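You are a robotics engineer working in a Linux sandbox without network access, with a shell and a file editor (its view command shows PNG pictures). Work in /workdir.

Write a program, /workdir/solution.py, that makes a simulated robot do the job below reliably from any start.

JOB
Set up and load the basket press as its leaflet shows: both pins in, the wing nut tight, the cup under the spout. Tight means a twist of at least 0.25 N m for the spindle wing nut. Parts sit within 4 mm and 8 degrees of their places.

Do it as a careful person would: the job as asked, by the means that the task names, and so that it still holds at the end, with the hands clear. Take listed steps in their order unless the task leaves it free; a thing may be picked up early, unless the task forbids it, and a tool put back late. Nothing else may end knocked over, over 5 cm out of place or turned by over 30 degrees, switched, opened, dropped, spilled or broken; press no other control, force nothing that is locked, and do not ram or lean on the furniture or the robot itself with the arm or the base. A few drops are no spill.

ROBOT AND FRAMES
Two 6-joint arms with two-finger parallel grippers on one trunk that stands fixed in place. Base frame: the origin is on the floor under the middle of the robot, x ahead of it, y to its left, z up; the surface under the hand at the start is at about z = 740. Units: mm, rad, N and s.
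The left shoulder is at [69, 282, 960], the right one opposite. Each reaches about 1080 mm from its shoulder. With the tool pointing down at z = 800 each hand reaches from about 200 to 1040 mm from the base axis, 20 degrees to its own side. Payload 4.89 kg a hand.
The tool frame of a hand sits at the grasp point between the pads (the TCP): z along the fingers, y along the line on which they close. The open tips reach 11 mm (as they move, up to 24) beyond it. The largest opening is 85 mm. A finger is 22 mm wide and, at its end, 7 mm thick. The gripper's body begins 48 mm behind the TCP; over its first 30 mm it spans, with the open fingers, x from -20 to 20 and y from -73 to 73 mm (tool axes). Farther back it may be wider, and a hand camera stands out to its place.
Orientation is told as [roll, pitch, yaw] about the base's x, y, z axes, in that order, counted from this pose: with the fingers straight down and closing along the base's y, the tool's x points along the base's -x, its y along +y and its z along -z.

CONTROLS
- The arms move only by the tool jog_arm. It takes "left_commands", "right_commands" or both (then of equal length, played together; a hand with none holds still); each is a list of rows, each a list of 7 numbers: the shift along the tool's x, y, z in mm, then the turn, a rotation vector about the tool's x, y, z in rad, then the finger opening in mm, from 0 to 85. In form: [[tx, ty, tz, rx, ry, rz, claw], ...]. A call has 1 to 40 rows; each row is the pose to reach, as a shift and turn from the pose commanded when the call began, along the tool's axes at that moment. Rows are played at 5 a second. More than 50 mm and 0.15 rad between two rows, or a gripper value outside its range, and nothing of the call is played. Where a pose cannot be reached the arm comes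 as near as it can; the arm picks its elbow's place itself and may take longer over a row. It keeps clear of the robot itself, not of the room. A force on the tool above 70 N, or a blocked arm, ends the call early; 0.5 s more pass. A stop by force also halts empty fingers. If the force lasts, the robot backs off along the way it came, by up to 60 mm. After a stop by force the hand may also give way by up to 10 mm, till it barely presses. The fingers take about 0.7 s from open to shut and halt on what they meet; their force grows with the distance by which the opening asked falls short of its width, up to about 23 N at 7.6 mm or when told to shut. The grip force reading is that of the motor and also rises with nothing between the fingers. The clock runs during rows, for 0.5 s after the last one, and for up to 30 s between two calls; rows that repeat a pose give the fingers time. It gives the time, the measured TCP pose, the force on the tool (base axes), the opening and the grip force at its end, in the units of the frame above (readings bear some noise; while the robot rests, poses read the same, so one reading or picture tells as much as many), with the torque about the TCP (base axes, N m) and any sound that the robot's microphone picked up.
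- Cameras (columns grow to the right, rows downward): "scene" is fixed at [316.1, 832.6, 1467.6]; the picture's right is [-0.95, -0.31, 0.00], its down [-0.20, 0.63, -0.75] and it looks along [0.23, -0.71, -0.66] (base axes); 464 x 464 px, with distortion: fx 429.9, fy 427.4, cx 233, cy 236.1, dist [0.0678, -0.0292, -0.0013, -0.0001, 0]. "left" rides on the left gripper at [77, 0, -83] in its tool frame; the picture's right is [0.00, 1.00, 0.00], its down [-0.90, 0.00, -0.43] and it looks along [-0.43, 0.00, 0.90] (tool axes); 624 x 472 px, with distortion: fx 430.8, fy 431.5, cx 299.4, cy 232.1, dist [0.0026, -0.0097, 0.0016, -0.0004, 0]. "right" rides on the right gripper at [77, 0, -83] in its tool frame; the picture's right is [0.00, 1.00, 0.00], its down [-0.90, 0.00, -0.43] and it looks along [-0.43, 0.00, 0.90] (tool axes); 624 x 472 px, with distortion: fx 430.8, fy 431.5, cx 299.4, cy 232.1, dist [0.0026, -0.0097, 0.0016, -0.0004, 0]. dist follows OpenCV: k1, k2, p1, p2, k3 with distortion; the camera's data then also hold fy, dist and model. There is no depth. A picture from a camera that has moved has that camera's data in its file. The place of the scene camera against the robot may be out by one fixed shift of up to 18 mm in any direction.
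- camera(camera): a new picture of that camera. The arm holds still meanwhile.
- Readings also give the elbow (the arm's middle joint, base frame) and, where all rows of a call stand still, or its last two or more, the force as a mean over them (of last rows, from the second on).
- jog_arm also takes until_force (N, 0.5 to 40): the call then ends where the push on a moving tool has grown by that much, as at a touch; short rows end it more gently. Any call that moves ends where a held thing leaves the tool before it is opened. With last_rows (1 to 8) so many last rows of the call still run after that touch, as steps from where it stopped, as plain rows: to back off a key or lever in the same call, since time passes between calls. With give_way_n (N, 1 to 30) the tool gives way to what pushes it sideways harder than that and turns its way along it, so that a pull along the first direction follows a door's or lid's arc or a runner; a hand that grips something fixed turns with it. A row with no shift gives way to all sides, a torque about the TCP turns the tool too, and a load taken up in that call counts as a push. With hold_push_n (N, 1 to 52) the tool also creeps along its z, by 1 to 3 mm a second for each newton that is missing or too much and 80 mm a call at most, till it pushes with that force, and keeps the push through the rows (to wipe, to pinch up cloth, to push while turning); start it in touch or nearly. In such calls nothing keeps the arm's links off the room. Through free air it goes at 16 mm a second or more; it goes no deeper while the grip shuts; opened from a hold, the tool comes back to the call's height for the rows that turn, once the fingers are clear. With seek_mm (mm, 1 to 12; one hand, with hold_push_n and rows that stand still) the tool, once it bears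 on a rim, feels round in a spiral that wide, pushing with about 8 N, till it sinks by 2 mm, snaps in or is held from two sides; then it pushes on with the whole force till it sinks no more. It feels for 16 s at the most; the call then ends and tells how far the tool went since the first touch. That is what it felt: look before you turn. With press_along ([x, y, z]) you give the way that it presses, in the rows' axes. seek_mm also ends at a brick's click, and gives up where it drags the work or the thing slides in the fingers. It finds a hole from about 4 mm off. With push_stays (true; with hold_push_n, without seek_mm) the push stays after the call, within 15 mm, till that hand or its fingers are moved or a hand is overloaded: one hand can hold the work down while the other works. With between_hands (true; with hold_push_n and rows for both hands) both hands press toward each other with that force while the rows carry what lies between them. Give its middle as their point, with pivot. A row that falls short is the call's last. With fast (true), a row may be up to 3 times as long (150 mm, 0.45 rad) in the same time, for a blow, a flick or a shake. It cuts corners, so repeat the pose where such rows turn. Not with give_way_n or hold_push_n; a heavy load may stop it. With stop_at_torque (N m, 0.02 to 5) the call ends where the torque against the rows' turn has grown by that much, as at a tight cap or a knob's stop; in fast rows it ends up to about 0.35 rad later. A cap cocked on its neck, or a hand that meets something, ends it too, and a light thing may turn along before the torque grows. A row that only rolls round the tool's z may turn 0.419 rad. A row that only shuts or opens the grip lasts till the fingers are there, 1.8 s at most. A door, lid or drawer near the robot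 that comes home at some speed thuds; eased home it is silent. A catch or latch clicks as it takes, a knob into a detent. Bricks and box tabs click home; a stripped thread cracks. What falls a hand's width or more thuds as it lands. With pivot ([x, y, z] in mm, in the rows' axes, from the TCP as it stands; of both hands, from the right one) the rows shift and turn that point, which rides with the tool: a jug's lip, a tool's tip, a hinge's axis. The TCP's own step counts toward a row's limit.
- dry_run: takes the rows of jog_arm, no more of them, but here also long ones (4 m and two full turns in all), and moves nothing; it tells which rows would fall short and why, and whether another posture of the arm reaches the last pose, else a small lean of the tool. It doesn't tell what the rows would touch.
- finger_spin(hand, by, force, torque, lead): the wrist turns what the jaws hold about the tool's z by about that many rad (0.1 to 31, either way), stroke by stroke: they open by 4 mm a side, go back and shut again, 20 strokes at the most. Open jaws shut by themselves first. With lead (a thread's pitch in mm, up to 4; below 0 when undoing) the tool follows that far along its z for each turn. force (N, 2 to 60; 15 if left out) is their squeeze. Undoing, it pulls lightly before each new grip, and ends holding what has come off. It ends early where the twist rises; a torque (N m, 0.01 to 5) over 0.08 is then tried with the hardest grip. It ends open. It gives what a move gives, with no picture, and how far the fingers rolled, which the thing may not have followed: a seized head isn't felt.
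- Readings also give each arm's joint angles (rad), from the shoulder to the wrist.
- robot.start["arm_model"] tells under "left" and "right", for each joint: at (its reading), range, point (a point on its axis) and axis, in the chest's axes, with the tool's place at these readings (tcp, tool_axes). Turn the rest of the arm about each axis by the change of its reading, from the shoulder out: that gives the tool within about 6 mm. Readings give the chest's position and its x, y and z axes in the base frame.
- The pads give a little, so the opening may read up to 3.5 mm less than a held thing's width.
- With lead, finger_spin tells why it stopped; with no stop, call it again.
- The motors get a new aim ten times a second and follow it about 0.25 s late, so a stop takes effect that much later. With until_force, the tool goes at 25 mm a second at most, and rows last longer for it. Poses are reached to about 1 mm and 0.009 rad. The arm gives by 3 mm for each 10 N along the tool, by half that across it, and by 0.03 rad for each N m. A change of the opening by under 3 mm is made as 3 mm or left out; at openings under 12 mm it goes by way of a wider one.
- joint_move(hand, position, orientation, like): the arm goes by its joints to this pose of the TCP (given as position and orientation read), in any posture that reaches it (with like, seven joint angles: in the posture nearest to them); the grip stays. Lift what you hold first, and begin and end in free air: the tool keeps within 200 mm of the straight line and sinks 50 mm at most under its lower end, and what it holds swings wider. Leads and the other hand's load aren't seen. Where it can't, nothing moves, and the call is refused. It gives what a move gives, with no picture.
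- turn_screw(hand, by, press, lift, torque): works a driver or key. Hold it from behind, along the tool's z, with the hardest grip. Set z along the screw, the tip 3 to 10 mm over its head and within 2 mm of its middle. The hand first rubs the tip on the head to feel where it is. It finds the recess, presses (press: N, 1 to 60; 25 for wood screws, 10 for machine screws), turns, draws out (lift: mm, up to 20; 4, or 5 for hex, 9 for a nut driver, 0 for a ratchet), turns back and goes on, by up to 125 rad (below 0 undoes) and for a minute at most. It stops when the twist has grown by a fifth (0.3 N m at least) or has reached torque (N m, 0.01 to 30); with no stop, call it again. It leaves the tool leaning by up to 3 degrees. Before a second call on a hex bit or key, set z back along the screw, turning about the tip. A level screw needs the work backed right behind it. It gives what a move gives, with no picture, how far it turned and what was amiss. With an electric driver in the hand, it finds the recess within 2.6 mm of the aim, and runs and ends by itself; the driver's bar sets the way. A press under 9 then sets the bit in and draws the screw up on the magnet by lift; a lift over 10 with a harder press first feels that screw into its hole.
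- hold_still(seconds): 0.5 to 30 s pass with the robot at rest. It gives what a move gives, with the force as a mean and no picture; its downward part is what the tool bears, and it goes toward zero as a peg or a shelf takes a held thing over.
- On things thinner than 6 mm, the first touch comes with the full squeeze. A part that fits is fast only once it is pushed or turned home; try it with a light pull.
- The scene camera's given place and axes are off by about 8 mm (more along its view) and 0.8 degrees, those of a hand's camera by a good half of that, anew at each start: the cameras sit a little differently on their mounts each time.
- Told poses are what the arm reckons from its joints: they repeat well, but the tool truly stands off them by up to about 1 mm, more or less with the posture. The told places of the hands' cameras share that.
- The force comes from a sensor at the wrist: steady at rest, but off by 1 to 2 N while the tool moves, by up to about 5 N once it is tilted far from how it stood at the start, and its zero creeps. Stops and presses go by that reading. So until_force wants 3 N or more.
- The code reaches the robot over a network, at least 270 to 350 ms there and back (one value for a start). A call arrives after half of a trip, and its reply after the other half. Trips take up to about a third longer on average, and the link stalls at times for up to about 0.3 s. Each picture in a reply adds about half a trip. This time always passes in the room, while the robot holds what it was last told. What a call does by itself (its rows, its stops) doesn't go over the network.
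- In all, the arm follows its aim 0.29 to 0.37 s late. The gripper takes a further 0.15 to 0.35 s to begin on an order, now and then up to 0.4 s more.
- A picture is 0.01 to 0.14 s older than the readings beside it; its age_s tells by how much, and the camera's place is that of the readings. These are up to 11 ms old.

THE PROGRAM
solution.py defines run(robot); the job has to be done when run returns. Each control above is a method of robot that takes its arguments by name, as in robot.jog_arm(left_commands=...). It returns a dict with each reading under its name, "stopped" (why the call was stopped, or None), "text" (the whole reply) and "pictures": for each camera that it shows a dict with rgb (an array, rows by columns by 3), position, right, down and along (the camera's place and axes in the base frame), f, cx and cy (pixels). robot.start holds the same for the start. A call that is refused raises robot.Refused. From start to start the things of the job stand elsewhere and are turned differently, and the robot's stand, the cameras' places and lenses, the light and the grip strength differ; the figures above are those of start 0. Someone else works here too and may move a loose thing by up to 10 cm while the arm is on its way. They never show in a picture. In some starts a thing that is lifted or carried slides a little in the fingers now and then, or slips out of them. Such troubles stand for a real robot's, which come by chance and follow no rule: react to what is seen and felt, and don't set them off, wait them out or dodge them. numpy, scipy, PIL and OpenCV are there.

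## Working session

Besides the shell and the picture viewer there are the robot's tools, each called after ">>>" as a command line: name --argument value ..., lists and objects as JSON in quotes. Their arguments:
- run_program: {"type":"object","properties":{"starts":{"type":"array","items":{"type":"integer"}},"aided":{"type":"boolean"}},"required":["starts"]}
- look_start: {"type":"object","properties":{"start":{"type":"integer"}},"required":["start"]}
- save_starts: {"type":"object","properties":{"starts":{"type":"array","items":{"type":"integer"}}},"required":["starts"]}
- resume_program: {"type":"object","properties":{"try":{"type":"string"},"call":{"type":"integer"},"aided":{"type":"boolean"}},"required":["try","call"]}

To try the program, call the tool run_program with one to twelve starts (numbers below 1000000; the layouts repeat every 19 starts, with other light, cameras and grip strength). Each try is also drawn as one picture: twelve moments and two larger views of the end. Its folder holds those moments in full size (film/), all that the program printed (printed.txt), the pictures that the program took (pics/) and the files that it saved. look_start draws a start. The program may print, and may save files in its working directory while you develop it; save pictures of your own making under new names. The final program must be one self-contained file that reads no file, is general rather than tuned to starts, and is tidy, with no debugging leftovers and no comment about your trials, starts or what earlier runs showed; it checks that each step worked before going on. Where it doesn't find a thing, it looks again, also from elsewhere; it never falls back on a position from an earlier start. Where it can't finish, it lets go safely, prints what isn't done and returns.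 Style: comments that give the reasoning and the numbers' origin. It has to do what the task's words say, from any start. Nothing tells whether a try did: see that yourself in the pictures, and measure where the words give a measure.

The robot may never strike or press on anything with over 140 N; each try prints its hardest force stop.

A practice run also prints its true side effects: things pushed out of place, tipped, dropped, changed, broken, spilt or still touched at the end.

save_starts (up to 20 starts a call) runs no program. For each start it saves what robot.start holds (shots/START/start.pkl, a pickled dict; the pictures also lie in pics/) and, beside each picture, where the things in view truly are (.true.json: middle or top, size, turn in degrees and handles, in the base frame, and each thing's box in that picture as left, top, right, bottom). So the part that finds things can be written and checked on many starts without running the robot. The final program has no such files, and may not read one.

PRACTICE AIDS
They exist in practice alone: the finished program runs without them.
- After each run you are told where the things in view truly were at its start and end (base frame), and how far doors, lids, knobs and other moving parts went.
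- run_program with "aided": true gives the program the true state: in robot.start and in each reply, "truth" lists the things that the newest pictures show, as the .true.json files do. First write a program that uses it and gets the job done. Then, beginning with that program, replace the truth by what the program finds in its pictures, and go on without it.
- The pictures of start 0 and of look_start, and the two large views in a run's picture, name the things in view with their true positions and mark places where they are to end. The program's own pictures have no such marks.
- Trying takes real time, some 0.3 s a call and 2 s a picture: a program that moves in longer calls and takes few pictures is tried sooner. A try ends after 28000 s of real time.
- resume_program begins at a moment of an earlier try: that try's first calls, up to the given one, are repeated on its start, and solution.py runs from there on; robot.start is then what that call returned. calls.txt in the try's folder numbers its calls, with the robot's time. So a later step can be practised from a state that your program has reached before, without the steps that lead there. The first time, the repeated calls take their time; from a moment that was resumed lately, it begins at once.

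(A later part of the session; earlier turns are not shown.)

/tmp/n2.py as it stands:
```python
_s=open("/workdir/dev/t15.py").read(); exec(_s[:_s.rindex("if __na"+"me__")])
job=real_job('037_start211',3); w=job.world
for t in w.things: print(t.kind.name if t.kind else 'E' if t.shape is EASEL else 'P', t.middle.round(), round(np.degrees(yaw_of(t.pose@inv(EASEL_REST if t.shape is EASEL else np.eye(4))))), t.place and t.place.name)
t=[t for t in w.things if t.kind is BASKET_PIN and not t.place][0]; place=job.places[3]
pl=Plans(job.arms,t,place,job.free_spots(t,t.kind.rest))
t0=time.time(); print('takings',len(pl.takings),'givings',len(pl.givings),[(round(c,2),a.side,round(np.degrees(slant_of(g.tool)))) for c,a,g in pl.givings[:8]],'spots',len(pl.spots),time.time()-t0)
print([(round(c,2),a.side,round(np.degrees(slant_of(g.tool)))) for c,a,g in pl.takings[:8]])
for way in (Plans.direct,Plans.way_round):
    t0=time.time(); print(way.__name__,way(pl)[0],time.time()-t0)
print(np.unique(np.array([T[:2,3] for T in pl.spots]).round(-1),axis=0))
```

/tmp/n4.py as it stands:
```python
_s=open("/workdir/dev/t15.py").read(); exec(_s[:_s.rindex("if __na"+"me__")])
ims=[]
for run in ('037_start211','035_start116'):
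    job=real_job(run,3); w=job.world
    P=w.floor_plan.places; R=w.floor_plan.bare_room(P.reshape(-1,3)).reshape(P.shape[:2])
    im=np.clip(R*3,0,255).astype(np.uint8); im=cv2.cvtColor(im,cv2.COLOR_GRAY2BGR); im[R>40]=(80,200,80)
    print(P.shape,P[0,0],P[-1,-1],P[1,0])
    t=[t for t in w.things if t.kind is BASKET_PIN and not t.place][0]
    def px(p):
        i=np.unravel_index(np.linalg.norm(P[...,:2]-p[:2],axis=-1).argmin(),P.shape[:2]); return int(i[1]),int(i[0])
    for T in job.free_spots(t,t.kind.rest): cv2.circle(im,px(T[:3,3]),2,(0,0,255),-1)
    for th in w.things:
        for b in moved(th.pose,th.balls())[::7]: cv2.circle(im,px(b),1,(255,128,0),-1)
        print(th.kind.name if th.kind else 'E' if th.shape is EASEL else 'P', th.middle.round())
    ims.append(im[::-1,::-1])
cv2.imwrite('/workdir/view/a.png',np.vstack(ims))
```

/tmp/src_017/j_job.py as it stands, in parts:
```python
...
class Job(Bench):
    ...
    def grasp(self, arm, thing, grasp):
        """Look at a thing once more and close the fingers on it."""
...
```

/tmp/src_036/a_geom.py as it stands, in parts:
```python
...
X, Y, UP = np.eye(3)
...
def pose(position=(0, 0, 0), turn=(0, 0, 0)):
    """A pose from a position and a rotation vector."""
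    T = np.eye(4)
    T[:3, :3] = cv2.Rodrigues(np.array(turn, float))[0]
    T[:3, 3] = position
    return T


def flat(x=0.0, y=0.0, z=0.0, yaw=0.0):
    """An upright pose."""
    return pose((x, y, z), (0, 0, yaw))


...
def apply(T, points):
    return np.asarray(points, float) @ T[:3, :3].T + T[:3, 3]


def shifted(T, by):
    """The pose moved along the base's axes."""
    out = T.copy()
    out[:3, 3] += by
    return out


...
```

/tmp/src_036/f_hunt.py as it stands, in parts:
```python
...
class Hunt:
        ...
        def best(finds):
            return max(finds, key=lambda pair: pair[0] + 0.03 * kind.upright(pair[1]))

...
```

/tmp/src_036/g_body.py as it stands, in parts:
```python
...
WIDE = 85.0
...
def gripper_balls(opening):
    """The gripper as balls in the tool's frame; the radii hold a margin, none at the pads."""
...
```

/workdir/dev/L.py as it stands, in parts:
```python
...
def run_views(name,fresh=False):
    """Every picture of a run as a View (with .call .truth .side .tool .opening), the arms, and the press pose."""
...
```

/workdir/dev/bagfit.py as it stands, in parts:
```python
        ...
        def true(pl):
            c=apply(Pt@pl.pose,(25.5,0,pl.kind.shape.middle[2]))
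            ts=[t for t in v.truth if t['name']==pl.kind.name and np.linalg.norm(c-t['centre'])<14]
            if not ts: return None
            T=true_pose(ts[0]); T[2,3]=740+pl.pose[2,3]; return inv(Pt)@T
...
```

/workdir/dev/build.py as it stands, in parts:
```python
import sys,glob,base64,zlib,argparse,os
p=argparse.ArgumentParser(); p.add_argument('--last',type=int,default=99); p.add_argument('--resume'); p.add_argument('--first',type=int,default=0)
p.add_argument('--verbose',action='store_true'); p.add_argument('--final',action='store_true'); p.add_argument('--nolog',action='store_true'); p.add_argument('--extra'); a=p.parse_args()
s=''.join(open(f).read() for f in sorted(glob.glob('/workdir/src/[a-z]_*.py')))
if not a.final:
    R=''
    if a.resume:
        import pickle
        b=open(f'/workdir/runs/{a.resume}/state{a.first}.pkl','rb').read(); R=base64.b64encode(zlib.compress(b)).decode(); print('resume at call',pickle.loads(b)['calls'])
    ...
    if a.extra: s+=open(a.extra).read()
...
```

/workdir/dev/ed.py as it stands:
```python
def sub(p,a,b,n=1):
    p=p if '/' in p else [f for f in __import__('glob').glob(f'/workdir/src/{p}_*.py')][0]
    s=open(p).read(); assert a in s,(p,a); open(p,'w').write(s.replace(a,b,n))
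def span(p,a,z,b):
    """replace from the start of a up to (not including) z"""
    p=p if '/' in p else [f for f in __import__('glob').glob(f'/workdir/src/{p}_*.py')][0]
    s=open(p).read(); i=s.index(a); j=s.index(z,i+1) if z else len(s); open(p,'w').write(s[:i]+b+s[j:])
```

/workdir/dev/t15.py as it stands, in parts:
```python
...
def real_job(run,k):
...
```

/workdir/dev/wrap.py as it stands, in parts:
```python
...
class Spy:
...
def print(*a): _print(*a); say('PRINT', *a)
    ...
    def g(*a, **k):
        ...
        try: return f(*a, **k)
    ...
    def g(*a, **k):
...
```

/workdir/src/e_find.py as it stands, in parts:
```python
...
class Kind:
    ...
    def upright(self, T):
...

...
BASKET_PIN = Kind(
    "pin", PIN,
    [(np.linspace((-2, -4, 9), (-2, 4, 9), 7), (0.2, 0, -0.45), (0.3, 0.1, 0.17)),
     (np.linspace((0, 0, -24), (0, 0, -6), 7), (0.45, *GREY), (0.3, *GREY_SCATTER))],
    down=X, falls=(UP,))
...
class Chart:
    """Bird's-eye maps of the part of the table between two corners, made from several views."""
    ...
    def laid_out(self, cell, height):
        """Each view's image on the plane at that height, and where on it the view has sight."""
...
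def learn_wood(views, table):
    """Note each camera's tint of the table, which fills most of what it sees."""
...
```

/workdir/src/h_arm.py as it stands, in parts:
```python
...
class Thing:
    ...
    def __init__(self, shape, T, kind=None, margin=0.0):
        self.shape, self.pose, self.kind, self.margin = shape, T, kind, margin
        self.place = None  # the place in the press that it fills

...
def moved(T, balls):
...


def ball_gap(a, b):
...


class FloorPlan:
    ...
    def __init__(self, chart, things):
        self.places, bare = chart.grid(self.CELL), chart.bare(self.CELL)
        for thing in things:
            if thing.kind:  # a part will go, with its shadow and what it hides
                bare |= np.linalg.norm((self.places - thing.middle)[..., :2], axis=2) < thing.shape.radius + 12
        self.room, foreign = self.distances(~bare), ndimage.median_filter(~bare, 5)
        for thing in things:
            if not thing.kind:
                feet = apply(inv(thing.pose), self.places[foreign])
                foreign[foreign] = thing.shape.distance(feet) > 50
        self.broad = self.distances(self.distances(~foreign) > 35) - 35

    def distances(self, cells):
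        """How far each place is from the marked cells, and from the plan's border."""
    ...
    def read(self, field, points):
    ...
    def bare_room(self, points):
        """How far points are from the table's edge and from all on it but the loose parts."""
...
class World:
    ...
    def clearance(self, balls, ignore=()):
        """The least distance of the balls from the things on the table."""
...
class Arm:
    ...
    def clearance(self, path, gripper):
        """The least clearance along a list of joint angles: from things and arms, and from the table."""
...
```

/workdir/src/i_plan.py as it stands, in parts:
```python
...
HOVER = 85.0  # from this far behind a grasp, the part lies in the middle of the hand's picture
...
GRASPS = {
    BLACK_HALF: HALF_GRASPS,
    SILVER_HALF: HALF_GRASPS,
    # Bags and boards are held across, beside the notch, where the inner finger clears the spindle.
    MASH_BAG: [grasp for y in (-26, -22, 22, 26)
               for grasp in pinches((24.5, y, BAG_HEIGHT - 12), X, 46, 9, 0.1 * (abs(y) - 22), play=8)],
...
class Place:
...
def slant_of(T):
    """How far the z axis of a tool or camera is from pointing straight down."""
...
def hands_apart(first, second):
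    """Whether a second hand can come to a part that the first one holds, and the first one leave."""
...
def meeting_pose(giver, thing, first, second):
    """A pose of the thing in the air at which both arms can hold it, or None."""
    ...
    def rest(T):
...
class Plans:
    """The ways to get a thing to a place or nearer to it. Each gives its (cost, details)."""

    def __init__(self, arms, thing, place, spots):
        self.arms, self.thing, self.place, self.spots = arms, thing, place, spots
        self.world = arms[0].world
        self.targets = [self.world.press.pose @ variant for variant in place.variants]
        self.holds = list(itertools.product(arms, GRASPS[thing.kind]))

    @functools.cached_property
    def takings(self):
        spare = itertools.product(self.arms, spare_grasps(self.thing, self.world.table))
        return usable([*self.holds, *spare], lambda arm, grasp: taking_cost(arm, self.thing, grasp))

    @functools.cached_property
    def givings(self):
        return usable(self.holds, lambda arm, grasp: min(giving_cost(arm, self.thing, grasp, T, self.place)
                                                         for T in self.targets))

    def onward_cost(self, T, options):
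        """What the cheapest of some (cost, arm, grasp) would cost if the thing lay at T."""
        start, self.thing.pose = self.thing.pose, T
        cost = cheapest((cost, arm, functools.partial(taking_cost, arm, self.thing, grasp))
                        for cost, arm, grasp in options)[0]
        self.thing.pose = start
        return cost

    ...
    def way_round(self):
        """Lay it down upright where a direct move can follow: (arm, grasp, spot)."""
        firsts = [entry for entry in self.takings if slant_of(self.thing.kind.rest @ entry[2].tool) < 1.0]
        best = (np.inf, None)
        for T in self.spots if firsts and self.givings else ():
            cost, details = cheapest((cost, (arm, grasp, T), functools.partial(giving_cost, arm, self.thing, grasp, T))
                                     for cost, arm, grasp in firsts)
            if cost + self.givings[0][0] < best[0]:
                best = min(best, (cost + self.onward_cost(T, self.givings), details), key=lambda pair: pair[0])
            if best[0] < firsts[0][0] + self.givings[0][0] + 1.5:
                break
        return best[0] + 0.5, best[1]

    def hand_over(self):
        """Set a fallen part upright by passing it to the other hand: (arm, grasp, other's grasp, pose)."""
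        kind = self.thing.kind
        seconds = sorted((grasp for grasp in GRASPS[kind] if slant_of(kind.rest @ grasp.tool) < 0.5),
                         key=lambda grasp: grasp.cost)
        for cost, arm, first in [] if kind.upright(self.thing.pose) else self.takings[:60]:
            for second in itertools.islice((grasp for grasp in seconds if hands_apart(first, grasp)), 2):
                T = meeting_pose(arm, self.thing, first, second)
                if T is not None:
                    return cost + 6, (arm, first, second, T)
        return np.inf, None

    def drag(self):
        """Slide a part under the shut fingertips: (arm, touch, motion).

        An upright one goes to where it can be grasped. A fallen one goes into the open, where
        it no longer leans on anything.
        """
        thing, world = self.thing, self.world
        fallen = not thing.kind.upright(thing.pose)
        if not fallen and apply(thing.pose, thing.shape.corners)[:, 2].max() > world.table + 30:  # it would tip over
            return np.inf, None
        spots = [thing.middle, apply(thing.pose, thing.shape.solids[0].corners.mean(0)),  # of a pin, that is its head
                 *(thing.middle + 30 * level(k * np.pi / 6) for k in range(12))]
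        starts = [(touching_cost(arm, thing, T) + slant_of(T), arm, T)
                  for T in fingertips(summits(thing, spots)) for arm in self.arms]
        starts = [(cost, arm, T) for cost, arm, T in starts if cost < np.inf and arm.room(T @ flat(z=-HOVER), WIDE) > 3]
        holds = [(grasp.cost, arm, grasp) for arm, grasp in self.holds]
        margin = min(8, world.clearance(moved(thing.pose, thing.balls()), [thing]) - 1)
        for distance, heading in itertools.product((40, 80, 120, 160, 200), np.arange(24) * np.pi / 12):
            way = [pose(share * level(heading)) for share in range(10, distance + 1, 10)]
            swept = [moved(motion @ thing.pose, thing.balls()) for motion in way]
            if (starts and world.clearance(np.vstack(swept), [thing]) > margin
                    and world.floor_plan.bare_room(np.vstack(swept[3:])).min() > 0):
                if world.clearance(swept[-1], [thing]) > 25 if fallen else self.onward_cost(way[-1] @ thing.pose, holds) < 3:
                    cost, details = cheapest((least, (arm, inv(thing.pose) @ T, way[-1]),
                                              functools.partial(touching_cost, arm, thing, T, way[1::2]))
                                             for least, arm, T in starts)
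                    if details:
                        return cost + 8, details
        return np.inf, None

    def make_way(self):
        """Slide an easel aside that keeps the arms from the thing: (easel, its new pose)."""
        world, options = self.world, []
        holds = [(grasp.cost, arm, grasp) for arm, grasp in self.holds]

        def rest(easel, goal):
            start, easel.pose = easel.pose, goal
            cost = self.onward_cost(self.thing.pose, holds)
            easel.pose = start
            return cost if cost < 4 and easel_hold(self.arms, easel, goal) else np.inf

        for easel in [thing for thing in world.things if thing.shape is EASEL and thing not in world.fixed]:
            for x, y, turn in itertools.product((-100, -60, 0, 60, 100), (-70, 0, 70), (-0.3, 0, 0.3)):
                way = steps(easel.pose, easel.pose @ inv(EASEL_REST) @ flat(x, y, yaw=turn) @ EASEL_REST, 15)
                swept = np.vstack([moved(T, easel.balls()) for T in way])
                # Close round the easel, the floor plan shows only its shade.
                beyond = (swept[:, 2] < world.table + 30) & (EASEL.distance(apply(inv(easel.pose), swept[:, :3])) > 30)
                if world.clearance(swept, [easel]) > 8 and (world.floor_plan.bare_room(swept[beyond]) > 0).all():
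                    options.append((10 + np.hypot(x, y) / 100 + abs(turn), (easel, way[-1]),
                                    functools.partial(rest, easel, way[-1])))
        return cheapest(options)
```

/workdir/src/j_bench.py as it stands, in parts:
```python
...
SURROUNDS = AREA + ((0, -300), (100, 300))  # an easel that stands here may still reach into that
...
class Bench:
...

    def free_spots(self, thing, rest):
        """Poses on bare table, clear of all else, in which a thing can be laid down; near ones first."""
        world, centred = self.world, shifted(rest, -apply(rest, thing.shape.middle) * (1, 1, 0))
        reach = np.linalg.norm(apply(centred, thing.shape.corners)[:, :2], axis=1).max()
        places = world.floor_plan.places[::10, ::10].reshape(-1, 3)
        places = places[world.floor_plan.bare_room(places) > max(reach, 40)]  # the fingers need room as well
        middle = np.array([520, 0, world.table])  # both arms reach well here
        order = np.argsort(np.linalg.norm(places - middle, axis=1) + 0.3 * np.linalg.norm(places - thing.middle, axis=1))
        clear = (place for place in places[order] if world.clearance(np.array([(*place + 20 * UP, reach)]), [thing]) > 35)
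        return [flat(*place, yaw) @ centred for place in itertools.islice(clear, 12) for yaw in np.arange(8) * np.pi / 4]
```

```bash
cd /workdir; python - <<'E'
import json,glob,collections
c=collections.Counter()
for f in glob.glob('shots/*/pics/*.true.json'):
    d=json.load(open(f))
    items=d if isinstance(d,list) else d.get('things',d)
    for t in items:
        c[(t['name'],tuple(t.get('size',[])))]+=1
for k,v in sorted(c.items()): print(k,v)
E
cat > /tmp/n5.py <<'E'
exec(open('/workdir/dev/L.py').read())
views,arms,P,s=run_views('037_start211')
views=[v for v in views if v.call<60]
print(len(views))
learn_wood(views,740)
ch=Chart(views[:12],*SURROUNDS,740,[])
ims=[]
for col,seen in ch.laid_out(2,0):
    ims.append(np.where(seen[...,None],col,np.nan))
m=np.nanmedian(np.array(ims),axis=0); m=np.nan_to_num(m); m=m/m.max()*255
cv2.imwrite('/workdir/view/a.png',m.astype(np.uint8)[::-1,::-1,::-1])
E
python /tmp/n5.py 2>&1 | tail -3
```

```text
('basket pin', (14.0, 14.0, 50.0)) 114
('black-hooped basket half', (170.0, 68.0, 72.0)) 57
('cork ring', (60.0, 60.0, 18.0)) 3
('half-moon board', (101.0, 50.0, 14.0)) 114
('mash bag', (100.0, 49.0, 52.0)) 114
('must cup', (48.0, 48.0, 42.0)) 57
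('pin block', (90.0, 36.0, 22.0)) 21
('press block', (22.0, 74.0, 26.0)) 114
('press leaflet', (420.0, 193.0, 265.0)) 12
('silver-hooped basket half', (170.0, 68.0, 72.0)) 57
('siphon leaflet', (420.0, 193.0, 265.0)) 18
('spindle wing nut', (60.0, 28.0, 24.0)) 57
('star nut', (32.0, 28.0, 20.0)) 18
('thrust collar', (19.0, 19.0, 9.0)) 30
('thrust plate', (68.0, 65.0, 22.0)) 57
/tmp/n5.py:10: RuntimeWarning: All-NaN slice encountered
  m=np.nanmedian(np.array(ims),axis=0); m=np.nan_to_num(m); m=m/m.max()*255
25
```

View /workdir/view/a.png

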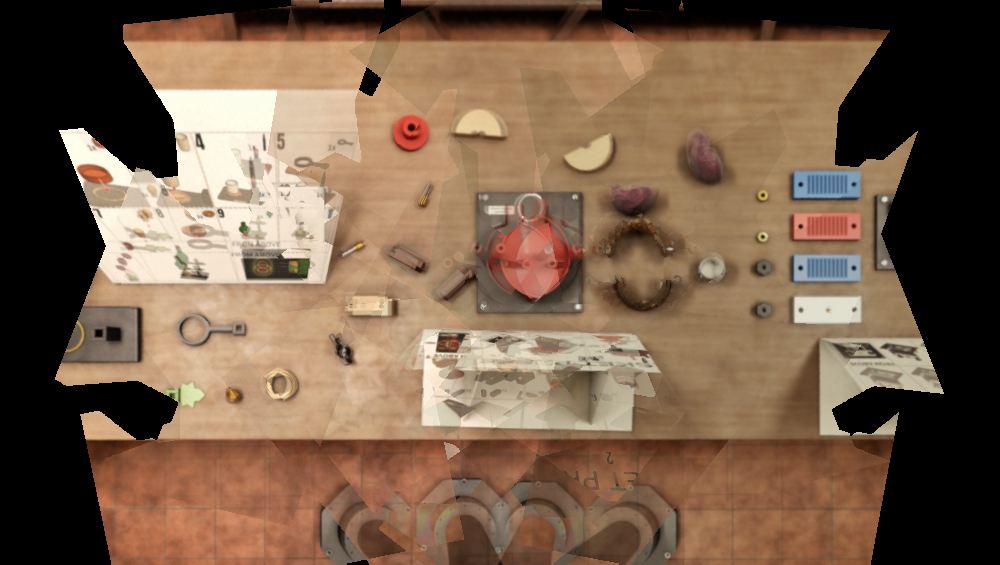

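```bash
cd /workdir; cp -r src /tmp/src_037; cat > /tmp/e1.py <<'E'
exec(open('/workdir/dev/ed.py').read())
sub('h','''        self.room, foreign = self.distances(~bare), ndimage.median_filter(~bare, 5)
''','''        # Specks of a few cells come from the wood's grain and from the rims of shadows.
        self.room, foreign = self.distances(ndimage.median_filter(~bare, 3)), ndimage.median_filter(~bare, 5)
''')
sub('j','''for place in itertools.islice(clear, 12) for yaw''','''for place in clear for yaw''')
sub('i','''        for T in self.spots if firsts and self.givings else ():''','''        for rank, T in enumerate(self.spots if firsts and self.givings else ()):''')
sub('i','''            if best[0] < firsts[0][0] + self.givings[0][0] + 1.5:
''','''            if best[0] < firsts[0][0] + self.givings[0][0] + 1.5 + rank / 100:  # the longer the search, the less choosy
''')
sub('i','''        """Set a fallen part upright by passing it to the other hand: (arm, grasp, other's grasp, pose)."""
        kind = self.thing.kind
''','''        """Pass a part to the other hand: (arm, grasp, other's grasp, pose).

        That sets a fallen part upright, or gives a part to the only arm that can set it in.
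        """
        kind, able = self.thing.kind, {arm for cost, arm, grasp in self.givings}
        firsts = [entry for entry in self.takings if not kind.upright(self.thing.pose) or able == {entry[1].other}]
''')
sub('i','''in [] if kind.upright(self.thing.pose) else self.takings[:60]:''','''in firsts[:60]:''')
sub('i','''    def onward_cost(self, T, options):''','''    @functools.cached_property
    def wanted(self):
        """The (cost, arm, grasp) to make room for: any usual hold, or if one is free, those that set the thing in."""
        holds = [(grasp.cost, arm, grasp) for arm, grasp in self.holds]
        if self.onward_cost(self.thing.pose, holds) > 3:
            return holds
        return [(cost - self.givings[0][0], arm, grasp) for cost, arm, grasp in self.givings]

    def onward_cost(self, T, options):''')
sub('i','''        holds = [(grasp.cost, arm, grasp) for arm, grasp in self.holds]
        margin =''','''        margin =''')
sub('i','''                if world.clearance(swept[-1], [thing]) > 25 if fallen else self.onward_cost(way[-1] @ thing.pose, holds) < 3:
''','''                if (world.clearance(swept[-1], [thing]) > 25 if fallen
                        else self.onward_cost(way[-1] @ thing.pose, self.wanted) < 3):
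''')
sub('i','''        world, options = self.world, []
        holds = [(grasp.cost, arm, grasp) for arm, grasp in self.holds]
''','''        world, options, wanted = self.world, [], self.wanted
''')
sub('i','''cost = self.onward_cost(self.thing.pose, holds)
            easel''','''cost = self.onward_cost(self.thing.pose, wanted)
            easel''')
E
python /tmp/e1.py; python dev/build.py --last 7 >/dev/null; grep -n "def plan_from" -A14 dev/*.py | cut -c1-200; grep -n "'plan'\|plan=" dev/*.py | cut -c1-220
```

```text
dev/L.py:63:def plan_from(plan, things):
dev/L.py-64-    class C:
dev/L.py-65-        grid = staticmethod(lambda cell: np.array(plan[0], float)); bare = staticmethod(lambda cell: np.array(plan[1]) > 0)
dev/L.py-66-    return FloorPlan(C, [t for t in things if not t.kind and t.shape in (PRESS, EASEL)])
--
dev/wrap.py:88:def plan_from(plan, things):
dev/wrap.py-89-    class C:
dev/wrap.py-90-        grid = staticmethod(lambda cell: np.array(plan[0], float)); bare = staticmethod(lambda cell: np.array(plan[1]) > 0)
dev/wrap.py-91-    return FloorPlan(C, [t for t in things if not t.kind and t.shape in (PRESS, EASEL)])
dev/wrap.py-92-def dump_state(job):
dev/wrap.py-93-    kinds = list(STOCK); w = job.world
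dev/wrap.py-94-    return dict(table=w.table, things=[(kinds.index(t.kind) if t.kind else 'P' if t.shape is PRESS else 'E', t.pose, t.margin, job.places.index(t.place) if t.place else None) for t in w
dev/wrap.py-95-                lens=[(vars(a.lens), a.mount) for a in job.arms], plan=[x.astype(np.float32) for x in (w.floor_plan.places, w.floor_plan.room)], calls=STATE['calls'], start={k: v for k,
dev/wrap.py-96-def load_state(job, S):
dev/wrap.py-97-    kinds = list(STOCK); w = job.world; w.table = S['table']; w.unseen = 0; w.things = []
dev/wrap.py-98-    for k, T, m, p in S['things']:
dev/wrap.py-99-        t = Thing(PRESS if k == 'P' else EASEL if k == 'E' else kinds[k].shape, T, None if isinstance(k, str) else kinds[k], m)
dev/wrap.py-100-        if p is not None: t.place = job.places[p]; job.places[p].thing = t; t.place.done = True
dev/wrap.py-101-        w.things.append(t)
dev/wrap.py-102-    w.press = w.things[0]; w.floor_plan = plan_from(S['plan'], w.things); STATE['calls'] = S['calls']
dev/t10.py:8:    w.floor_plan=plan_from(pickle.load(open(f,'rb')),w.things); return j
dev/t12.py:9:    w.press=w.things[0]; w.floor_plan=plan_from(S['plan'],w.things)
dev/t14.py:13:        out.append(dict(n=n,kind=KINDS.index(K),T=T,q=q,state=c['state'],plan=plans[c['run']],start=start,err=np.linalg.norm(apply(T,K.shape.middle)-c['mid'])))
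dev/t14.py:22:    w.press=w.things[0]; w.floor_plan=plan_from(f['plan'],w.things)
dev/t15.py:6:    return job_of(dict(state=S,start=s,plan=S['plan']))
dev/wrap.py:95:                lens=[(vars(a.lens), a.mount) for a in job.arms], plan=[x.astype(np.float32) for x in (w.floor_plan.places, w.floor_plan.room)], calls=STATE['calls'], start={k: v for k, v in job.arms[0].ro
dev/wrap.py:102:    w.press = w.things[0]; w.floor_plan = plan_from(S['plan'], w.things); STATE['calls'] = S['calls']
dev/x_drops.py:53:            CASES[-1]['state'].pop('plan')
```

```bash
cd /workdir; python /tmp/n4.py | head -1; python /tmp/n2.py | tail -30 | cut -c1-250; cat >> /tmp/n2.py <<'E'
for way in (Plans.hand_over,Plans.drag):
    t0=time.time(); c,d=way(pl); print(way.__name__,c,d and [getattr(x,'side',getattr(x,'width',None)) for x in d],time.time()-t0)
c,d=pl.way_round(); print(d and d[2][:3,3])
E
python /tmp/n2.py | tail -3
```

```text
(283, 500, 3) [  170.   -1000.     739.79] [1298.    996.    739.79] [  174.   -1000.     739.79]
P [791. -60. 838.] -180 None
E [829. 559. 873.] 0 None
E [539. -58. 873.] 179 None
E [ 526. -851.  873.] 0 None
silver-hooped half [789. -60. 841.] 0 silver-hooped half
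black-hooped half [738. -61. 841.] 180 black-hooped half
mash bag [ 964. -405.  766.] 122 None
mash bag [ 886. -267.  766.] 179 None
half-moon board [1045.   39.  747.] -5 None
half-moon board [ 978. -188.  747.] -153 None
thrust plate [1029.  178.  751.] 0 None
wing nut [597. 311. 751.] 34 None
cup [ 754. -425.  761.] 0 None
pin [798. 295. 747.] -62 None
pin [764.  17. 859.] -120 first pin
pin block [684. 255. 751.] 90 None
press block [779. 185. 752.] 62 None
press block [729.  85. 752.] 133 None
takings 274 givings 10 [(np.float64(2.44), 'right', 56), (np.float64(2.64), 'right', 63), (np.float64(2.77), 'right', 70), (np.float64(2.89), 'right', 45), (np.float64(4.62), 'right', 36), (np.float64(7.35), 'right', 36), (np.float64(8.37), 'right', 
[(np.float64(0.25), 'left', 90), (np.float64(0.3), 'left', 80), (np.float64(0.32), 'left', 80), (np.float64(0.43), 'left', 70), (np.float64(0.58), 'left', 63), (np.float64(0.61), 'left', 70), (np.float64(0.78), 'left', 56), (np.float64(0.93), 'left',
direct inf 0.22858500480651855
way_round inf 32.155622243881226
[[ 480. -530.]
 [ 480. -520.]
 [ 480. -510.]
 ...
 [1180.  430.]
 [1180.  440.]
 [1180.  450.]]
hand_over inf None 0.47494006156921387
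drag inf None 1.6318342685699463
None
```

View /workdir/view/a.png

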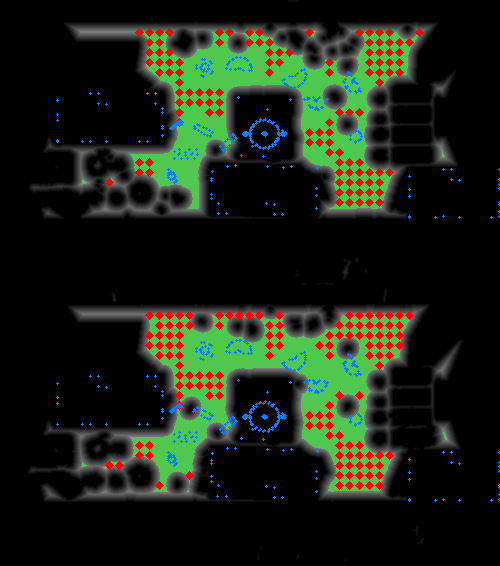

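```bash
cd /workdir; cat > /tmp/e2.py <<'E'
exec(open('/workdir/dev/ed.py').read())
s=open('/workdir/src/j_bench.py').read()
i=s.index('    def free_spots(')
s=s[:i]+'''    def free_spots(self, thing, rest):
        """Poses on bare table in which a thing can be laid down: a few roomy ones, then many tighter ones."""
        world, centred = self.world, shifted(rest, -apply(rest, thing.shape.middle) * (1, 1, 0))
        reach = np.linalg.norm(apply(centred, thing.shape.corners)[:, :2], axis=1).max()
        middle, spots = np.array([520, 0, world.table]), []  # both arms reach well here
        for stride, fingers, room, count in ((10, 40, 35, 12), (6, 28, 15, 100)):
            places = world.floor_plan.places[::stride, ::stride].reshape(-1, 3)
            places = places[world.floor_plan.bare_room(places) > max(reach, fingers)]
            ranks = np.linalg.norm(places - middle, axis=1) + 0.3 * np.linalg.norm(places - thing.middle, axis=1)
            clear = (place for place in places[np.argsort(ranks)]
                     if world.clearance(np.array([(*place + 20 * UP, reach)]), [thing]) > room)
            spots += itertools.islice(clear, count)
        return [flat(*spot, yaw) @ centred for spot in spots for yaw in np.arange(8) * np.pi / 4]

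'''
open('/workdir/src/j_bench.py','w').write(s)
span('i','''        for cost, arm, first in firsts[:60]:''','''        return np.inf, None

    def drag''','''        pairs = ((cost, arm, first, second) for cost, arm, first in firsts
                 for second in itertools.islice((grasp for grasp in seconds if hands_apart(first, grasp)), 2))
        for cost, arm, first, second in itertools.islice(pairs, 60):
            if (T := meeting_pose(arm, self.thing, first, second)) is not None:
                return cost + 6, (arm, first, second, T)
''')
E
python /tmp/e2.py; sed -n '/def hand_over/,/def drag/p' src/i_plan.py; python dev/build.py --last 7 >/dev/null; python /tmp/n2.py | tail -14 | cut -c1-200
```

```text
    def hand_over(self):
        """Pass a part to the other hand: (arm, grasp, other's grasp, pose).

        That sets a fallen part upright, or gives a part to the only arm that can set it in.
        """
        kind, able = self.thing.kind, {arm for cost, arm, grasp in self.givings}
        firsts = [entry for entry in self.takings if not kind.upright(self.thing.pose) or able == {entry[1].other}]
        seconds = sorted((grasp for grasp in GRASPS[kind] if slant_of(kind.rest @ grasp.tool) < 0.5),
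                         key=lambda grasp: grasp.cost)
        pairs = ((cost, arm, first, second) for cost, arm, first in firsts
                 for second in itertools.islice((grasp for grasp in seconds if hands_apart(first, grasp)), 2))
        for cost, arm, first, second in itertools.islice(pairs, 60):
            if (T := meeting_pose(arm, self.thing, first, second)) is not None:
                return cost + 6, (arm, first, second, T)
        return np.inf, None

    def drag(self):
takings 274 givings 10 [(np.float64(2.44), 'right', 56), (np.float64(2.64), 'right', 63), (np.float64(2.77), 'right', 70), (np.float64(2.89), 'right', 45), (np.float64(4.62), 'right', 36), (np.float64
[(np.float64(0.25), 'left', 90), (np.float64(0.3), 'left', 80), (np.float64(0.32), 'left', 80), (np.float64(0.43), 'left', 70), (np.float64(0.58), 'left', 63), (np.float64(0.61), 'left', 70), (np.floa
direct inf 0.20479083061218262
way_round 4.662645825267658 8.705175161361694
[[450. 190.]
 [450. 200.]
 [450. 210.]
 ...
 [950.  80.]
 [950. 100.]
 [950. 130.]]
hand_over inf None 1.8697118759155273
drag inf None 1.4208884239196777
[474.65 200.   746.69]
```

```bash
cd /workdir; cat > /tmp/n6.py <<'E'
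_s=open("/workdir/dev/t15.py").read(); exec(_s[:_s.rindex("if __na"+"me__")])
job=real_job('037_start211',3); w=job.world
t=[t for t in w.things if t.kind is BASKET_PIN and not t.place][0]; place=job.places[3]
pl=Plans(job.arms,t,place,[]); kind=t.kind
seconds=[g for g in GRASPS[kind] if slant_of(kind.rest @ g.tool) < 0.5]
print(len(seconds), {a.side for c,a,g in pl.takings})
def gaps(first,second):
    stations = [(0, first.opening, 0, second.opening), (0, first.width, 0, second.width),
                (0, first.width, 25, second.opening), (0, first.width, 50, WIDE), (0, first.width, HOVER, WIDE),
                (25, first.opening, 0, second.width), (50, first.opening, 0, second.width)]
    return min(ball_gap(moved(first.tool @ flat(z=-back), gripper_balls(round(opening))),
                        moved(second.tool @ flat(z=-away), gripper_balls(round(other)))) for back, opening, away, other in stations)
r=sorted(((gaps(f,s),f.width,round(np.degrees(slant_of(t.pose@f.tool))),round(np.degrees(slant_of(kind.rest@s.tool)))) for c,a,f in pl.takings if f.width<10 for s in seconds),reverse=True)
print(r[:8])
E
python /tmp/n6.py
```

```text
14 {'left'}
[(np.float64(-8.249034117360141), 5.8, 49, 27), (np.float64(-8.249034117360141), 5.8, 49, 27), (np.float64(-8.487051146578628), 5.8, 49, 27), (np.float64(-8.487051146578628), 5.8, 49, 27), (np.float64(-11.016963823853192), 5.8, 49, 20), (np.float64(-11.371270299514563), 5.8, 49, 20), (np.float64(-12.903361042705065), 5.8, 49, 20), (np.float64(-13.01477352956779), 5.8, 49, 20)]
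```

```bash
cd /workdir; for r in 037_start220 037_start217; do echo == $r; grep -v "\] fit\|\] find\|\] climb" runs/$r/trace.txt | awk '/===== 0/,/===== 4/' | grep -v "see_again\|see_hold\|see_press" | cut -c1-210 | head -90; done
```

```text
== 037_start220
[52 186s] ===== 0 black-hooped half real 497s
[52 186s] choose black-hooped half: bring at [704. 269. 776.] left w7.5 cost 1.09 lean 36 G [56.3 7.9 83.47] [ 106.65 -106.65 34.65] (2.7s)
[59 209s] jog_arm left 8 {} [733.4 280.4 912.9] F [-0.6 -0.1 0. ] T [ 0.02 -0.07 0.04] op 0.0 34.8 stopped in row 8 (left hand): the held thing left the tool; the comman
[59 209s] PRINT black-hooped half: the black-hooped half slipped out of the fingers
[75 268s] identify black-hooped half q 0.53 [636.24 275.75 772.1 ] tilt 78 (16.2s)
[75 268s] examine black-hooped half [641.61 234.4 815.72] missing 0 last [665.55 276.82 738.9 ] [ 1.42 -77.51 1.63] (17.9s)
[75 268s] review [704.56 268.47 865.51] (24.7s)
[75 268s] choose black-hooped half: move_over at [636. 276. 772.] right w7.5 cost 1.13 lean 50 G [35.96 43.47 77.47] [-153.6 49.91 49.91] (8.8s)
[82 317s] jog_arm right 10 {'until_force': 6} [583.7 310. 804.7] F [-0.7 -0.1 0.4] T [ 0.09 -0.17 -0.07] op 21.2 0.1 stopped in row 8 (right hand): the force on the tool changed by as muc
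[83 319s] PRINT black-hooped half: the fingers met something on the way to the black-hooped half
[94 358s] review [636.4 275.33 772.07] (2.8s)
[94 358s] choose black-hooped half: move_over at [636. 276. 772.] right w7.5 cost 1.63 lean 51 G [39.48 40.9 83.47] [-153.6 49.91 49.91] (7.9s)
[100 384s] jog_arm right 10 {'until_force': 6} [585.2 310.4 804.3] F [-0.1 -1. 0.6] T [ 0.12 -0.09 0. ] op 21.2 0.1 stopped in row 10 (right hand): the force on the tool changed by as mu
[101 385s] PRINT black-hooped half: the fingers met something on the way to the black-hooped half
[112 424s] review [636.44 275.49 772.48] (2.6s)
[112 424s] choose black-hooped half: move_over at [636. 276. 772.] left w7.5 cost 1.13 lean 51 G [35.96 43.47 77.47] [ -44.83 -137.99 -14.57] (7.4s)
[119 456s] jog_arm left 10 {'until_force': 6} [579.8 308.6 806. ] F [ 0.6 -0.8 0.9] T [0.05 0.16 0.13] op 21.2 0.2 stopped in row 7 (left hand): the force on the tool changed by as much
[120 458s] PRINT black-hooped half: the fingers met something on the way to the black-hooped half
[129 486s] review [636.26 275.42 772.17] (2.6s)
[129 486s] choose black-hooped half: move_over at [636. 276. 773.] left w7.5 cost 1.63 lean 51 G [39.48 40.9 83.47] [ -44.83 -137.99 -14.57] (8.5s)
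[136 520s] jog_arm left 10 {'until_force': 6} [581.7 309.1 805.8] F [ 1.7 -0.2 1.8] T [-0.03 0.19 0.04] op 22.0 0.1 stopped in row 9 (left hand): the force on the tool changed by as much
[137 521s] PRINT black-hooped half: the fingers met something on the way to the black-hooped half
[146 550s] review [636.19 275.33 772.29] (2.7s)
[146 550s] choose black-hooped half: move_over at [636. 276. 772.] right w7.5 cost 1.13 lean 51 G [35.96 43.47 77.47] [-153.6 49.91 49.91] (9.0s)
[152 576s] jog_arm right 10 {'until_force': 6} [585.9 309.7 803.2] F [ 0.2 -0.8 -0.5] T [ 0.15 -0.17 0. ] op 21.2 0.2 stopped in row 9 (right hand): the force on the tool changed by as muc
[153 578s] PRINT black-hooped half: the fingers met something on the way to the black-hooped half
[164 617s] review [636.39 275.56 772.09] (2.6s)
[164 617s] choose black-hooped half: move_over at [636. 277. 772.] right w7.5 cost 1.63 lean 51 G [39.48 40.9 83.47] [-153.6 49.91 49.91] (7.4s)
[170 642s] jog_arm right 10 {'until_force': 6} [585. 310.2 803.5] F [1.3 0.6 0.1] T [ 0.15 -0.21 -0.09] op 21.2 0.3 stopped in row 10 (right hand): the force on the tool changed by as mu
[171 643s] PRINT black-hooped half: the fingers met something on the way to the black-hooped half
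[182 683s] review [636.44 275.48 771.93] (2.6s)
[182 683s] choose black-hooped half: move_over at [636. 276. 772.] left w7.5 cost 1.13 lean 51 G [35.96 43.47 77.47] [ -44.83 -137.99 -14.57] (7.9s)
[189 715s] jog_arm left 10 {'until_force': 6} [580.8 309.5 805.8] F [ 2.2 -0.7 2.4] T [0.06 0.15 0.08] op 22.0 1.0 stopped in row 8 (left hand): the force on the tool changed by as much
[190 716s] PRINT black-hooped half: the fingers met something on the way to the black-hooped half
[199 745s] review [636.32 275.45 772.13] (2.6s)
[199 745s] choose black-hooped half: move_over at [636. 276. 772.] left w7.5 cost 1.63 lean 51 G [39.48 40.9 83.47] [ -44.83 -137.99 -14.57] (8.4s)
[206 778s] jog_arm left 10 {'until_force': 6} [581.1 308.8 805. ] F [ 1.4 -0.7 0.9] T [0.05 0.24 0.16] op 21.2 0.0 stopped in row 9 (left hand): the force on the tool changed by as much
[207 780s] PRINT black-hooped half: the fingers met something on the way to the black-hooped half
[216 808s] review [636.26 275.55 772.21] (2.5s)
[216 808s] choose black-hooped half: move_over at [636. 277. 772.] left w7.5 cost 2.08 lean 57 G [43.92 37.68 75.69] [-159.36 51.78 37.92] (8.0s)
[224 848s] jog_arm left 10 {'until_force': 6} [561.6 297.5 824.6] F [-0.3 0. 1.1] T [0. 0.13 0.02] op 18.0 0.1 stopped in row 3 (left hand): the force on the tool changed by as much
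[225 850s] PRINT black-hooped half: the fingers met something on the way to the black-hooped half
[242 913s] identify silver-hooped half q 0.43 [592.79 274.7 775.87] tilt 0 (14.8s)
[242 913s] examine silver-hooped half [592.72 275.01 777.9 ] missing 0 last [591.55 300.75 740.07] [ 0. -0. -87.28] (16.6s)
[248 947s] identify black-hooped half q 0.45 [680.28 294.82 772.55] tilt 77 (14.1s)
[248 947s] examine black-hooped half [689.64 337.69 779.27] missing 0 last [708.77 291.1 738.85] [ -4.96 -76.4 -6.58] (15.3s)
[248 947s] review [636.33 275.57 772.71] (41.2s)
[248 947s] choose black-hooped half: move_over at [680. 295. 773.] left w7.5 cost 1.63 lean 49 G [39.48 40.9 83.47] [-153.6 49.91 49.91] (7.7s)
[257 990s] take opening 8.4 squeeze 42.5 force [ 1. -0.1 -0.5] (0.7s)
[261 1002s] jog_arm left 8 {'until_force': 4} [422.7 481.4 823.3] F [ 2. -1. 1.2] T [0. 0.12 0.06] op 8.4 43.1 stopped in row 8 (left hand): the force on the tool changed by as much
[261 1002s] touch_down -0.99 force [ 2. -1. 1.2] (0.0s)
[263 1006s] choose black-hooped half: bring at [410. 440. 776.] right w7.5 cost 1.15 lean 36 G [55.99 9.88 83.47] [ -87.21 -120.03 -28.33] (2.3s)
[272 1036s] take opening 7.2 squeeze 42.6 force [ 0.8 1.8 -2.6] (0.6s)
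[279 1055s] jog_arm right 7 {'until_force': 4} [791. 69.9 889.4] F [ 0.2 1.5 -0.1] T [-0.05 0. 0.06] op 7.2 43.1 stopped in row 7 (right hand): the force on the tool changed by as muc
[279 1055s] touch_down 0.73 force [ 0.2 1.5 -0.1] (0.0s)
[279 1055s] seat black-hooped half True (0.0s)
[283 1062s] measure black-hooped half [0.6 0.55 0.13] [-0.04 0.02 -0.03] err 0.8mm 0.1deg (0.4s)
[283 1062s] sits black-hooped half True (0.4s)
[284 1064s] ===== 1 silver-hooped half real 1563s
[284 1064s] choose silver-hooped half: bring at [593. 275. 776.] left w7.5 cost 1.09 lean 36 G [56.3 7.9 83.47] [ 106.65 -106.65 34.65] (3.1s)
[292 1089s] take opening 8.4 squeeze 42.4 force [ 0.5 -1.4 -1.3] (0.6s)
[301 1110s] jog_arm left 5 {'until_force': 4} [679.2 50.6 890.1] F [ 1. -0.4 2.3] T [0.04 0.17 0.11] op 8.4 43.1 stopped in row 5 (left hand): the force on the tool changed by as much
[301 1110s] touch_down 0.61 force [ 1. -0.4 2.3] (0.0s)
[301 1110s] seat silver-hooped half True (0.0s)
[305 1116s] measure silver-hooped half [-0.1 1.42 0.19] [-0.08 0.03 -0.11] err 1.4mm 0.1deg (0.4s)
[305 1116s] sits silver-hooped half True (0.4s)
[306 1118s] ===== 2 first pin real 1628s
[306 1118s] choose first pin: bring at [ 590. -207. 747.] right w14 cost 0.18 lean 20 G [-21.49 0. 14.33] [147.45 0. 103.24] (1.1s)
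[316 1146s] take opening 13.9 squeeze 42.8 force [ 0.3 -0.4 -1.5] (1.2s)
[318 1151s] measure black-hooped half [-0.12 0.72 0.18] [-0.05 0.03 -0.53] err 0.5mm 0.5deg (0.3s)
[318 1151s] measure silver-hooped half [-0.03 1.48 0.11] [ 0.01 -0.03 -0.03] err 1.5mm 0.0deg (0.4s)
[321 1158s] measure black-hooped half [0.38 0.69 0.24] [-0.06 0.01 -0.02] err 0.8mm 0.1deg (0.4s)
[321 1158s] measure silver-hooped half [0.01 1.28 0.14] [-0.04 -0.07 -0.03] err 1.3mm 0.1deg (0.4s)
[323 1168s] jog_arm right 36 {'until_force': 7} [745.9 -37.5 881.5] F [ 0.6 1.6 -1.3] T [0.02 0.03 0.2 ] op 13.9 42.7 stopped in row 33 (right hand): the force on the tool changed by as mu
[323 1168s] thread_pin True left 1.0 force [ 0.6 1.6 -1.3] (0.0s)
[323 1168s] seat first pin True (0.0s)
[327 1175s] measure first pin [-0.12 -0.53 -0.1 ] [ 0.01 -0.02 119.99] err 0.5mm 0.0deg ERR [ 0.3 0.8 -0.9] TRUE [735.0, -18.0, 860.0] yaw -151.0 tilt 0 (0.2s)
[327 1175s] sits first pin True (0.2s)
[328 1177s] ===== 3 second pin real 1695s
[328 1177s] choose second pin: bring at [ 632. -126. 747.] left w14 cost 0.00 lean 0 G [-19.22 0. 10. ] [127.28 0. 127.28] (0.5s)
[338 1205s] take opening 13.9 squeeze 42.3 force [ 0.7 -1.2 0. ] (1.0s)
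[340 1213s] measure silver-hooped half [-0.18 0.9 0.05] [-0.02 -0.04 -0.66] err 0.7mm 0.7deg (0.2s)
[341 1215s] PRINT second pin: the pin cannot be set down as it is held
[345 1227s] jog_arm left 8 {'until_force': 4} [392. 0.1 766.8] F [ 0.4 -1.3 1.4] T [0.18 0.06 0.04] op 13.9 42.9 stopped in row 8 (left hand): the force on the tool changed by as much
[345 1227s] touch_down -0.39 force [ 0.4 -1.3 1.4] (0.0s)
[347 1231s] PRINT second pin: the pin could not be stood upright
[366 1305s] identify pin q 0.45 [411.34 -2.19 746.97] tilt 90 (3.6s)
[366 1305s] examine pin [411.42 -2.3 748.58] missing 0 last [403.99 -2.4 746.97] [ 126.47 1.77 -126.47] ERR [ 1.3 0.8 -0. ] TRUE [410.0, -3.0, 747.0] yaw -90.0 tilt 90 (5.2s)
[366 1305s] review [410. -0. 749.53] (10.5s)
[366 1305s] choose second pin: bring at [411. -2. 747.] left w14 cost 0.33 lean 27 G [-21.52 0. 16.07] [153.48 0. 94.05] (0.9s)
== 037_start217
[50 176s] ===== 0 black-hooped half real 501s
[50 176s] choose black-hooped half: bring at [719. 295. 776.] left w7.5 cost 1.09 lean 36 G [56.3 7.9 83.47] [ 106.65 -106.65 34.65] (2.8s)
[58 201s] take opening 8.4 squeeze 22.9 force [ 0.2 0. -0.8] (1.0s)
[65 218s] jog_arm left 7 {'until_force': 4} [691.9 118.7 889.1] F [-0.1 -0.3 1. ] T [ 0.06 -0.08 0.04] op 8.4 23.1 stopped in row 7 (left hand): the force on the tool changed by as much
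[65 218s] touch_down 0.44 force [-0.1 -0.3 1. ] (0.0s)
[65 218s] seat black-hooped half True (0.0s)
[69 224s] measure black-hooped half [0.66 0.6 0.01] [ 0.02 -0.04 -0.17] err 0.8mm 0.2deg (0.4s)
[69 224s] sits black-hooped half True (0.4s)
[70 226s] ===== 1 silver-hooped half real 573s
[70 226s] choose silver-hooped half: bring at [567. 340. 776.] right w7.5 cost 1.15 lean 36 G [55.99 9.88 83.47] [ -87.21 -120.03 -28.33] (3.2s)
[78 254s] take opening 7.2 squeeze 22.7 force [-1. 0.4 -1. ] (0.6s)
[87 278s] jog_arm right 5 {'until_force': 4} [578.3 101. 890. ] F [-0.8 0.1 -0.1] T [-0.1 -0.12 0.04] op 7.2 22.6 stopped in row 5 (right hand): the force on the tool changed by as muc
[87 278s] touch_down 0.44 force [-0.8 0.1 -0.1] (0.0s)
[87 278s] seat silver-hooped half True (0.0s)
[91 284s] measure silver-hooped half [ 0.78 -0.52 0.07] [-0.03 -0.02 -0.24] err 1.0mm 0.2deg (0.4s)
[91 284s] sits silver-hooped half True (0.4s)
[92 287s] ===== 2 first pin real 652s
[92 287s] choose first pin: move_over at [713. -60. 747.] left w14 cost 0.00 lean 0 G [-19.22 0. 10. ] [ 0. 90. 0.] (14.9s)
[102 330s] take opening 14.1 squeeze 22.1 force [ 1.5 -0.4 -0.1] (1.0s)
[106 341s] jog_arm left 9 {'until_force': 4} [548.4 -79.5 766. ] F [1.3 0.3 1.6] T [-0.07 0.16 -0.01] op 14.1 22.7 stopped in row 9 (left hand): the force on the tool changed by as much
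[106 341s] touch_down 0.30 force [1.3 0.3 1.6] (0.0s)
[108 344s] choose first pin: bring at [530. -80. 747.] right w14 cost 0.18 lean 20 G [-21.49 0. 14.33] [147.45 0. 103.24] (1.1s)
[118 376s] take opening 13.5 squeeze 22.8 force [-2. 0.4 -2.4] (1.8s)
[120 384s] measure black-hooped half [-0.7 -0.29 0.68] [-1.91 0.18 -1.34] err 0.9mm 2.3deg (0.2s)
[120 384s] measure silver-hooped half [ 0.96 -0.55 0.13] [-0.02 -0.04 -0.27] err 1.2mm 0.3deg (0.3s)
[123 391s] measure black-hooped half [0.81 0.24 0.58] [-0.11 0.01 -0.19] err 1.0mm 0.2deg (0.3s)
[123 391s] measure silver-hooped half [ 1.04 -0.59 0.18] [-0.07 -0.11 -0.21] err 1.2mm 0.2deg (0.4s)
[125 401s] jog_arm right 35 {'until_force': 7} [650.2 17.2 881.1] F [-2.2 2.1 -0.5] T [0.12 0.2 0.06] op 13.5 22.5 stopped in row 33 (right hand): the force on the tool changed by as mu
[125 401s] thread_pin True left 0.4 force [-2.2 2.1 -0.5] (0.0s)
[125 401s] seat first pin True (0.0s)
[129 408s] measure first pin [-0.88 -0.07 0.03] [ -0.01 -0.01 135. ] err 0.9mm 0.0deg ERR [ 0.8 -0.3 -0.8] TRUE [634.0, 33.0, 860.0] yaw -163.0 tilt 0 (0.2s)
[129 408s] sits first pin True (0.2s)
[130 410s] ===== 3 second pin real 816s
[130 410s] choose second pin: move_over at [ 759. -293. 747.] right w14 cost 0.05 lean 10 G [-20.76 0. 11.97] [ 0. 100. 0.] (4.6s)
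[139 431s] take opening 14.1 squeeze 23.3 force [-1.7 0.5 -1.9] (0.7s)
[143 442s] jog_arm right 9 {'until_force': 4} [549.5 -80.3 768.1] F [-1.6 0.4 0. ] T [-0.06 -0.25 0. ] op 14.1 23.1 stopped in row 9 (right hand): the force on the tool changed by as muc
[143 442s] touch_down 0.27 force [-1.6 0.4 0. ] (0.0s)
[145 446s] choose second pin: bring at [530. -80. 747.] left w14 cost 0.18 lean 20 G [-21.49 0. 14.33] [147.45 0. 103.24] (1.1s)
[155 474s] take opening 13.5 squeeze 23.2 force [ 1.4 0.3 -0.5] (1.1s)
[158 486s] measure black-hooped half [0.08 0.36 0.52] [-0.07 0.04 -0.4 ] err 0.6mm 0.4deg (0.3s)
[158 486s] measure silver-hooped half [ 0.67 -0.64 0.15] [-0.08 -0.11 -0.07] err 0.9mm 0.1deg (0.3s)
[159 489s] PRINT second pin: the pin cannot be set down as it is held
[163 504s] jog_arm left 9 {'until_force': 4} [530.1 -58. 768.6] F [ 0.2 -1.1 1.7] T [0.16 0.03 0. ] op 13.5 23.1 stopped in row 9 (left hand): the force on the tool changed by as much
[163 504s] touch_down 0.30 force [ 0.2 -1.1 1.7] (0.0s)
[165 508s] put_aside (0.3s)
[165 508s] choose second pin: bring at [530. -80. 747.] left w14 cost 0.05 lean 10 G [-20.76 0. 11.97] [137.89 0. 115.7 ] (0.7s)
[174 525s] take opening 13.5 squeeze 22.4 force [-0.1 -1.1 -1. ] (0.7s)
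[176 532s] measure silver-hooped half [ 0.61 -0.44 0.18] [-0.03 -0.08 -0.11] err 0.8mm 0.1deg (0.3s)
[179 538s] measure black-hooped half [0.18 0.18 0.41] [-0.05 -0.02 -0.29] err 0.5mm 0.3deg (0.3s)
[179 538s] measure silver-hooped half [ 0.77 -0.3 0.15] [-0. -0.05 -0.14] err 0.8mm 0.2deg (0.4s)
[181 548s] jog_arm left 34 {'until_force': 7} [649.6 201.8 880.8] F [1.6 0.9 2.3] T [-0.07 -0.01 -0.12] op 13.5 23.1 stopped in row 30 (left hand): the force on the tool changed by as muc
[181 548s] thread_pin True left 3.1 force [1.6 0.9 2.3] (0.0s)
[181 548s] seat second pin True (0.0s)
[185 554s] measure second pin [-0.4 0.04 0.01] [ 0.01 -0.01 -134.99] err 0.4mm 0.0deg ERR [ 1.2 -0.2 -0.8] TRUE [634.0, 187.0, 860.0] yaw -17.0 tilt 0 (0.2s)
[185 554s] sits second pin True (0.2s)
[186 556s] ===== 4 back mash bag real 995s
```

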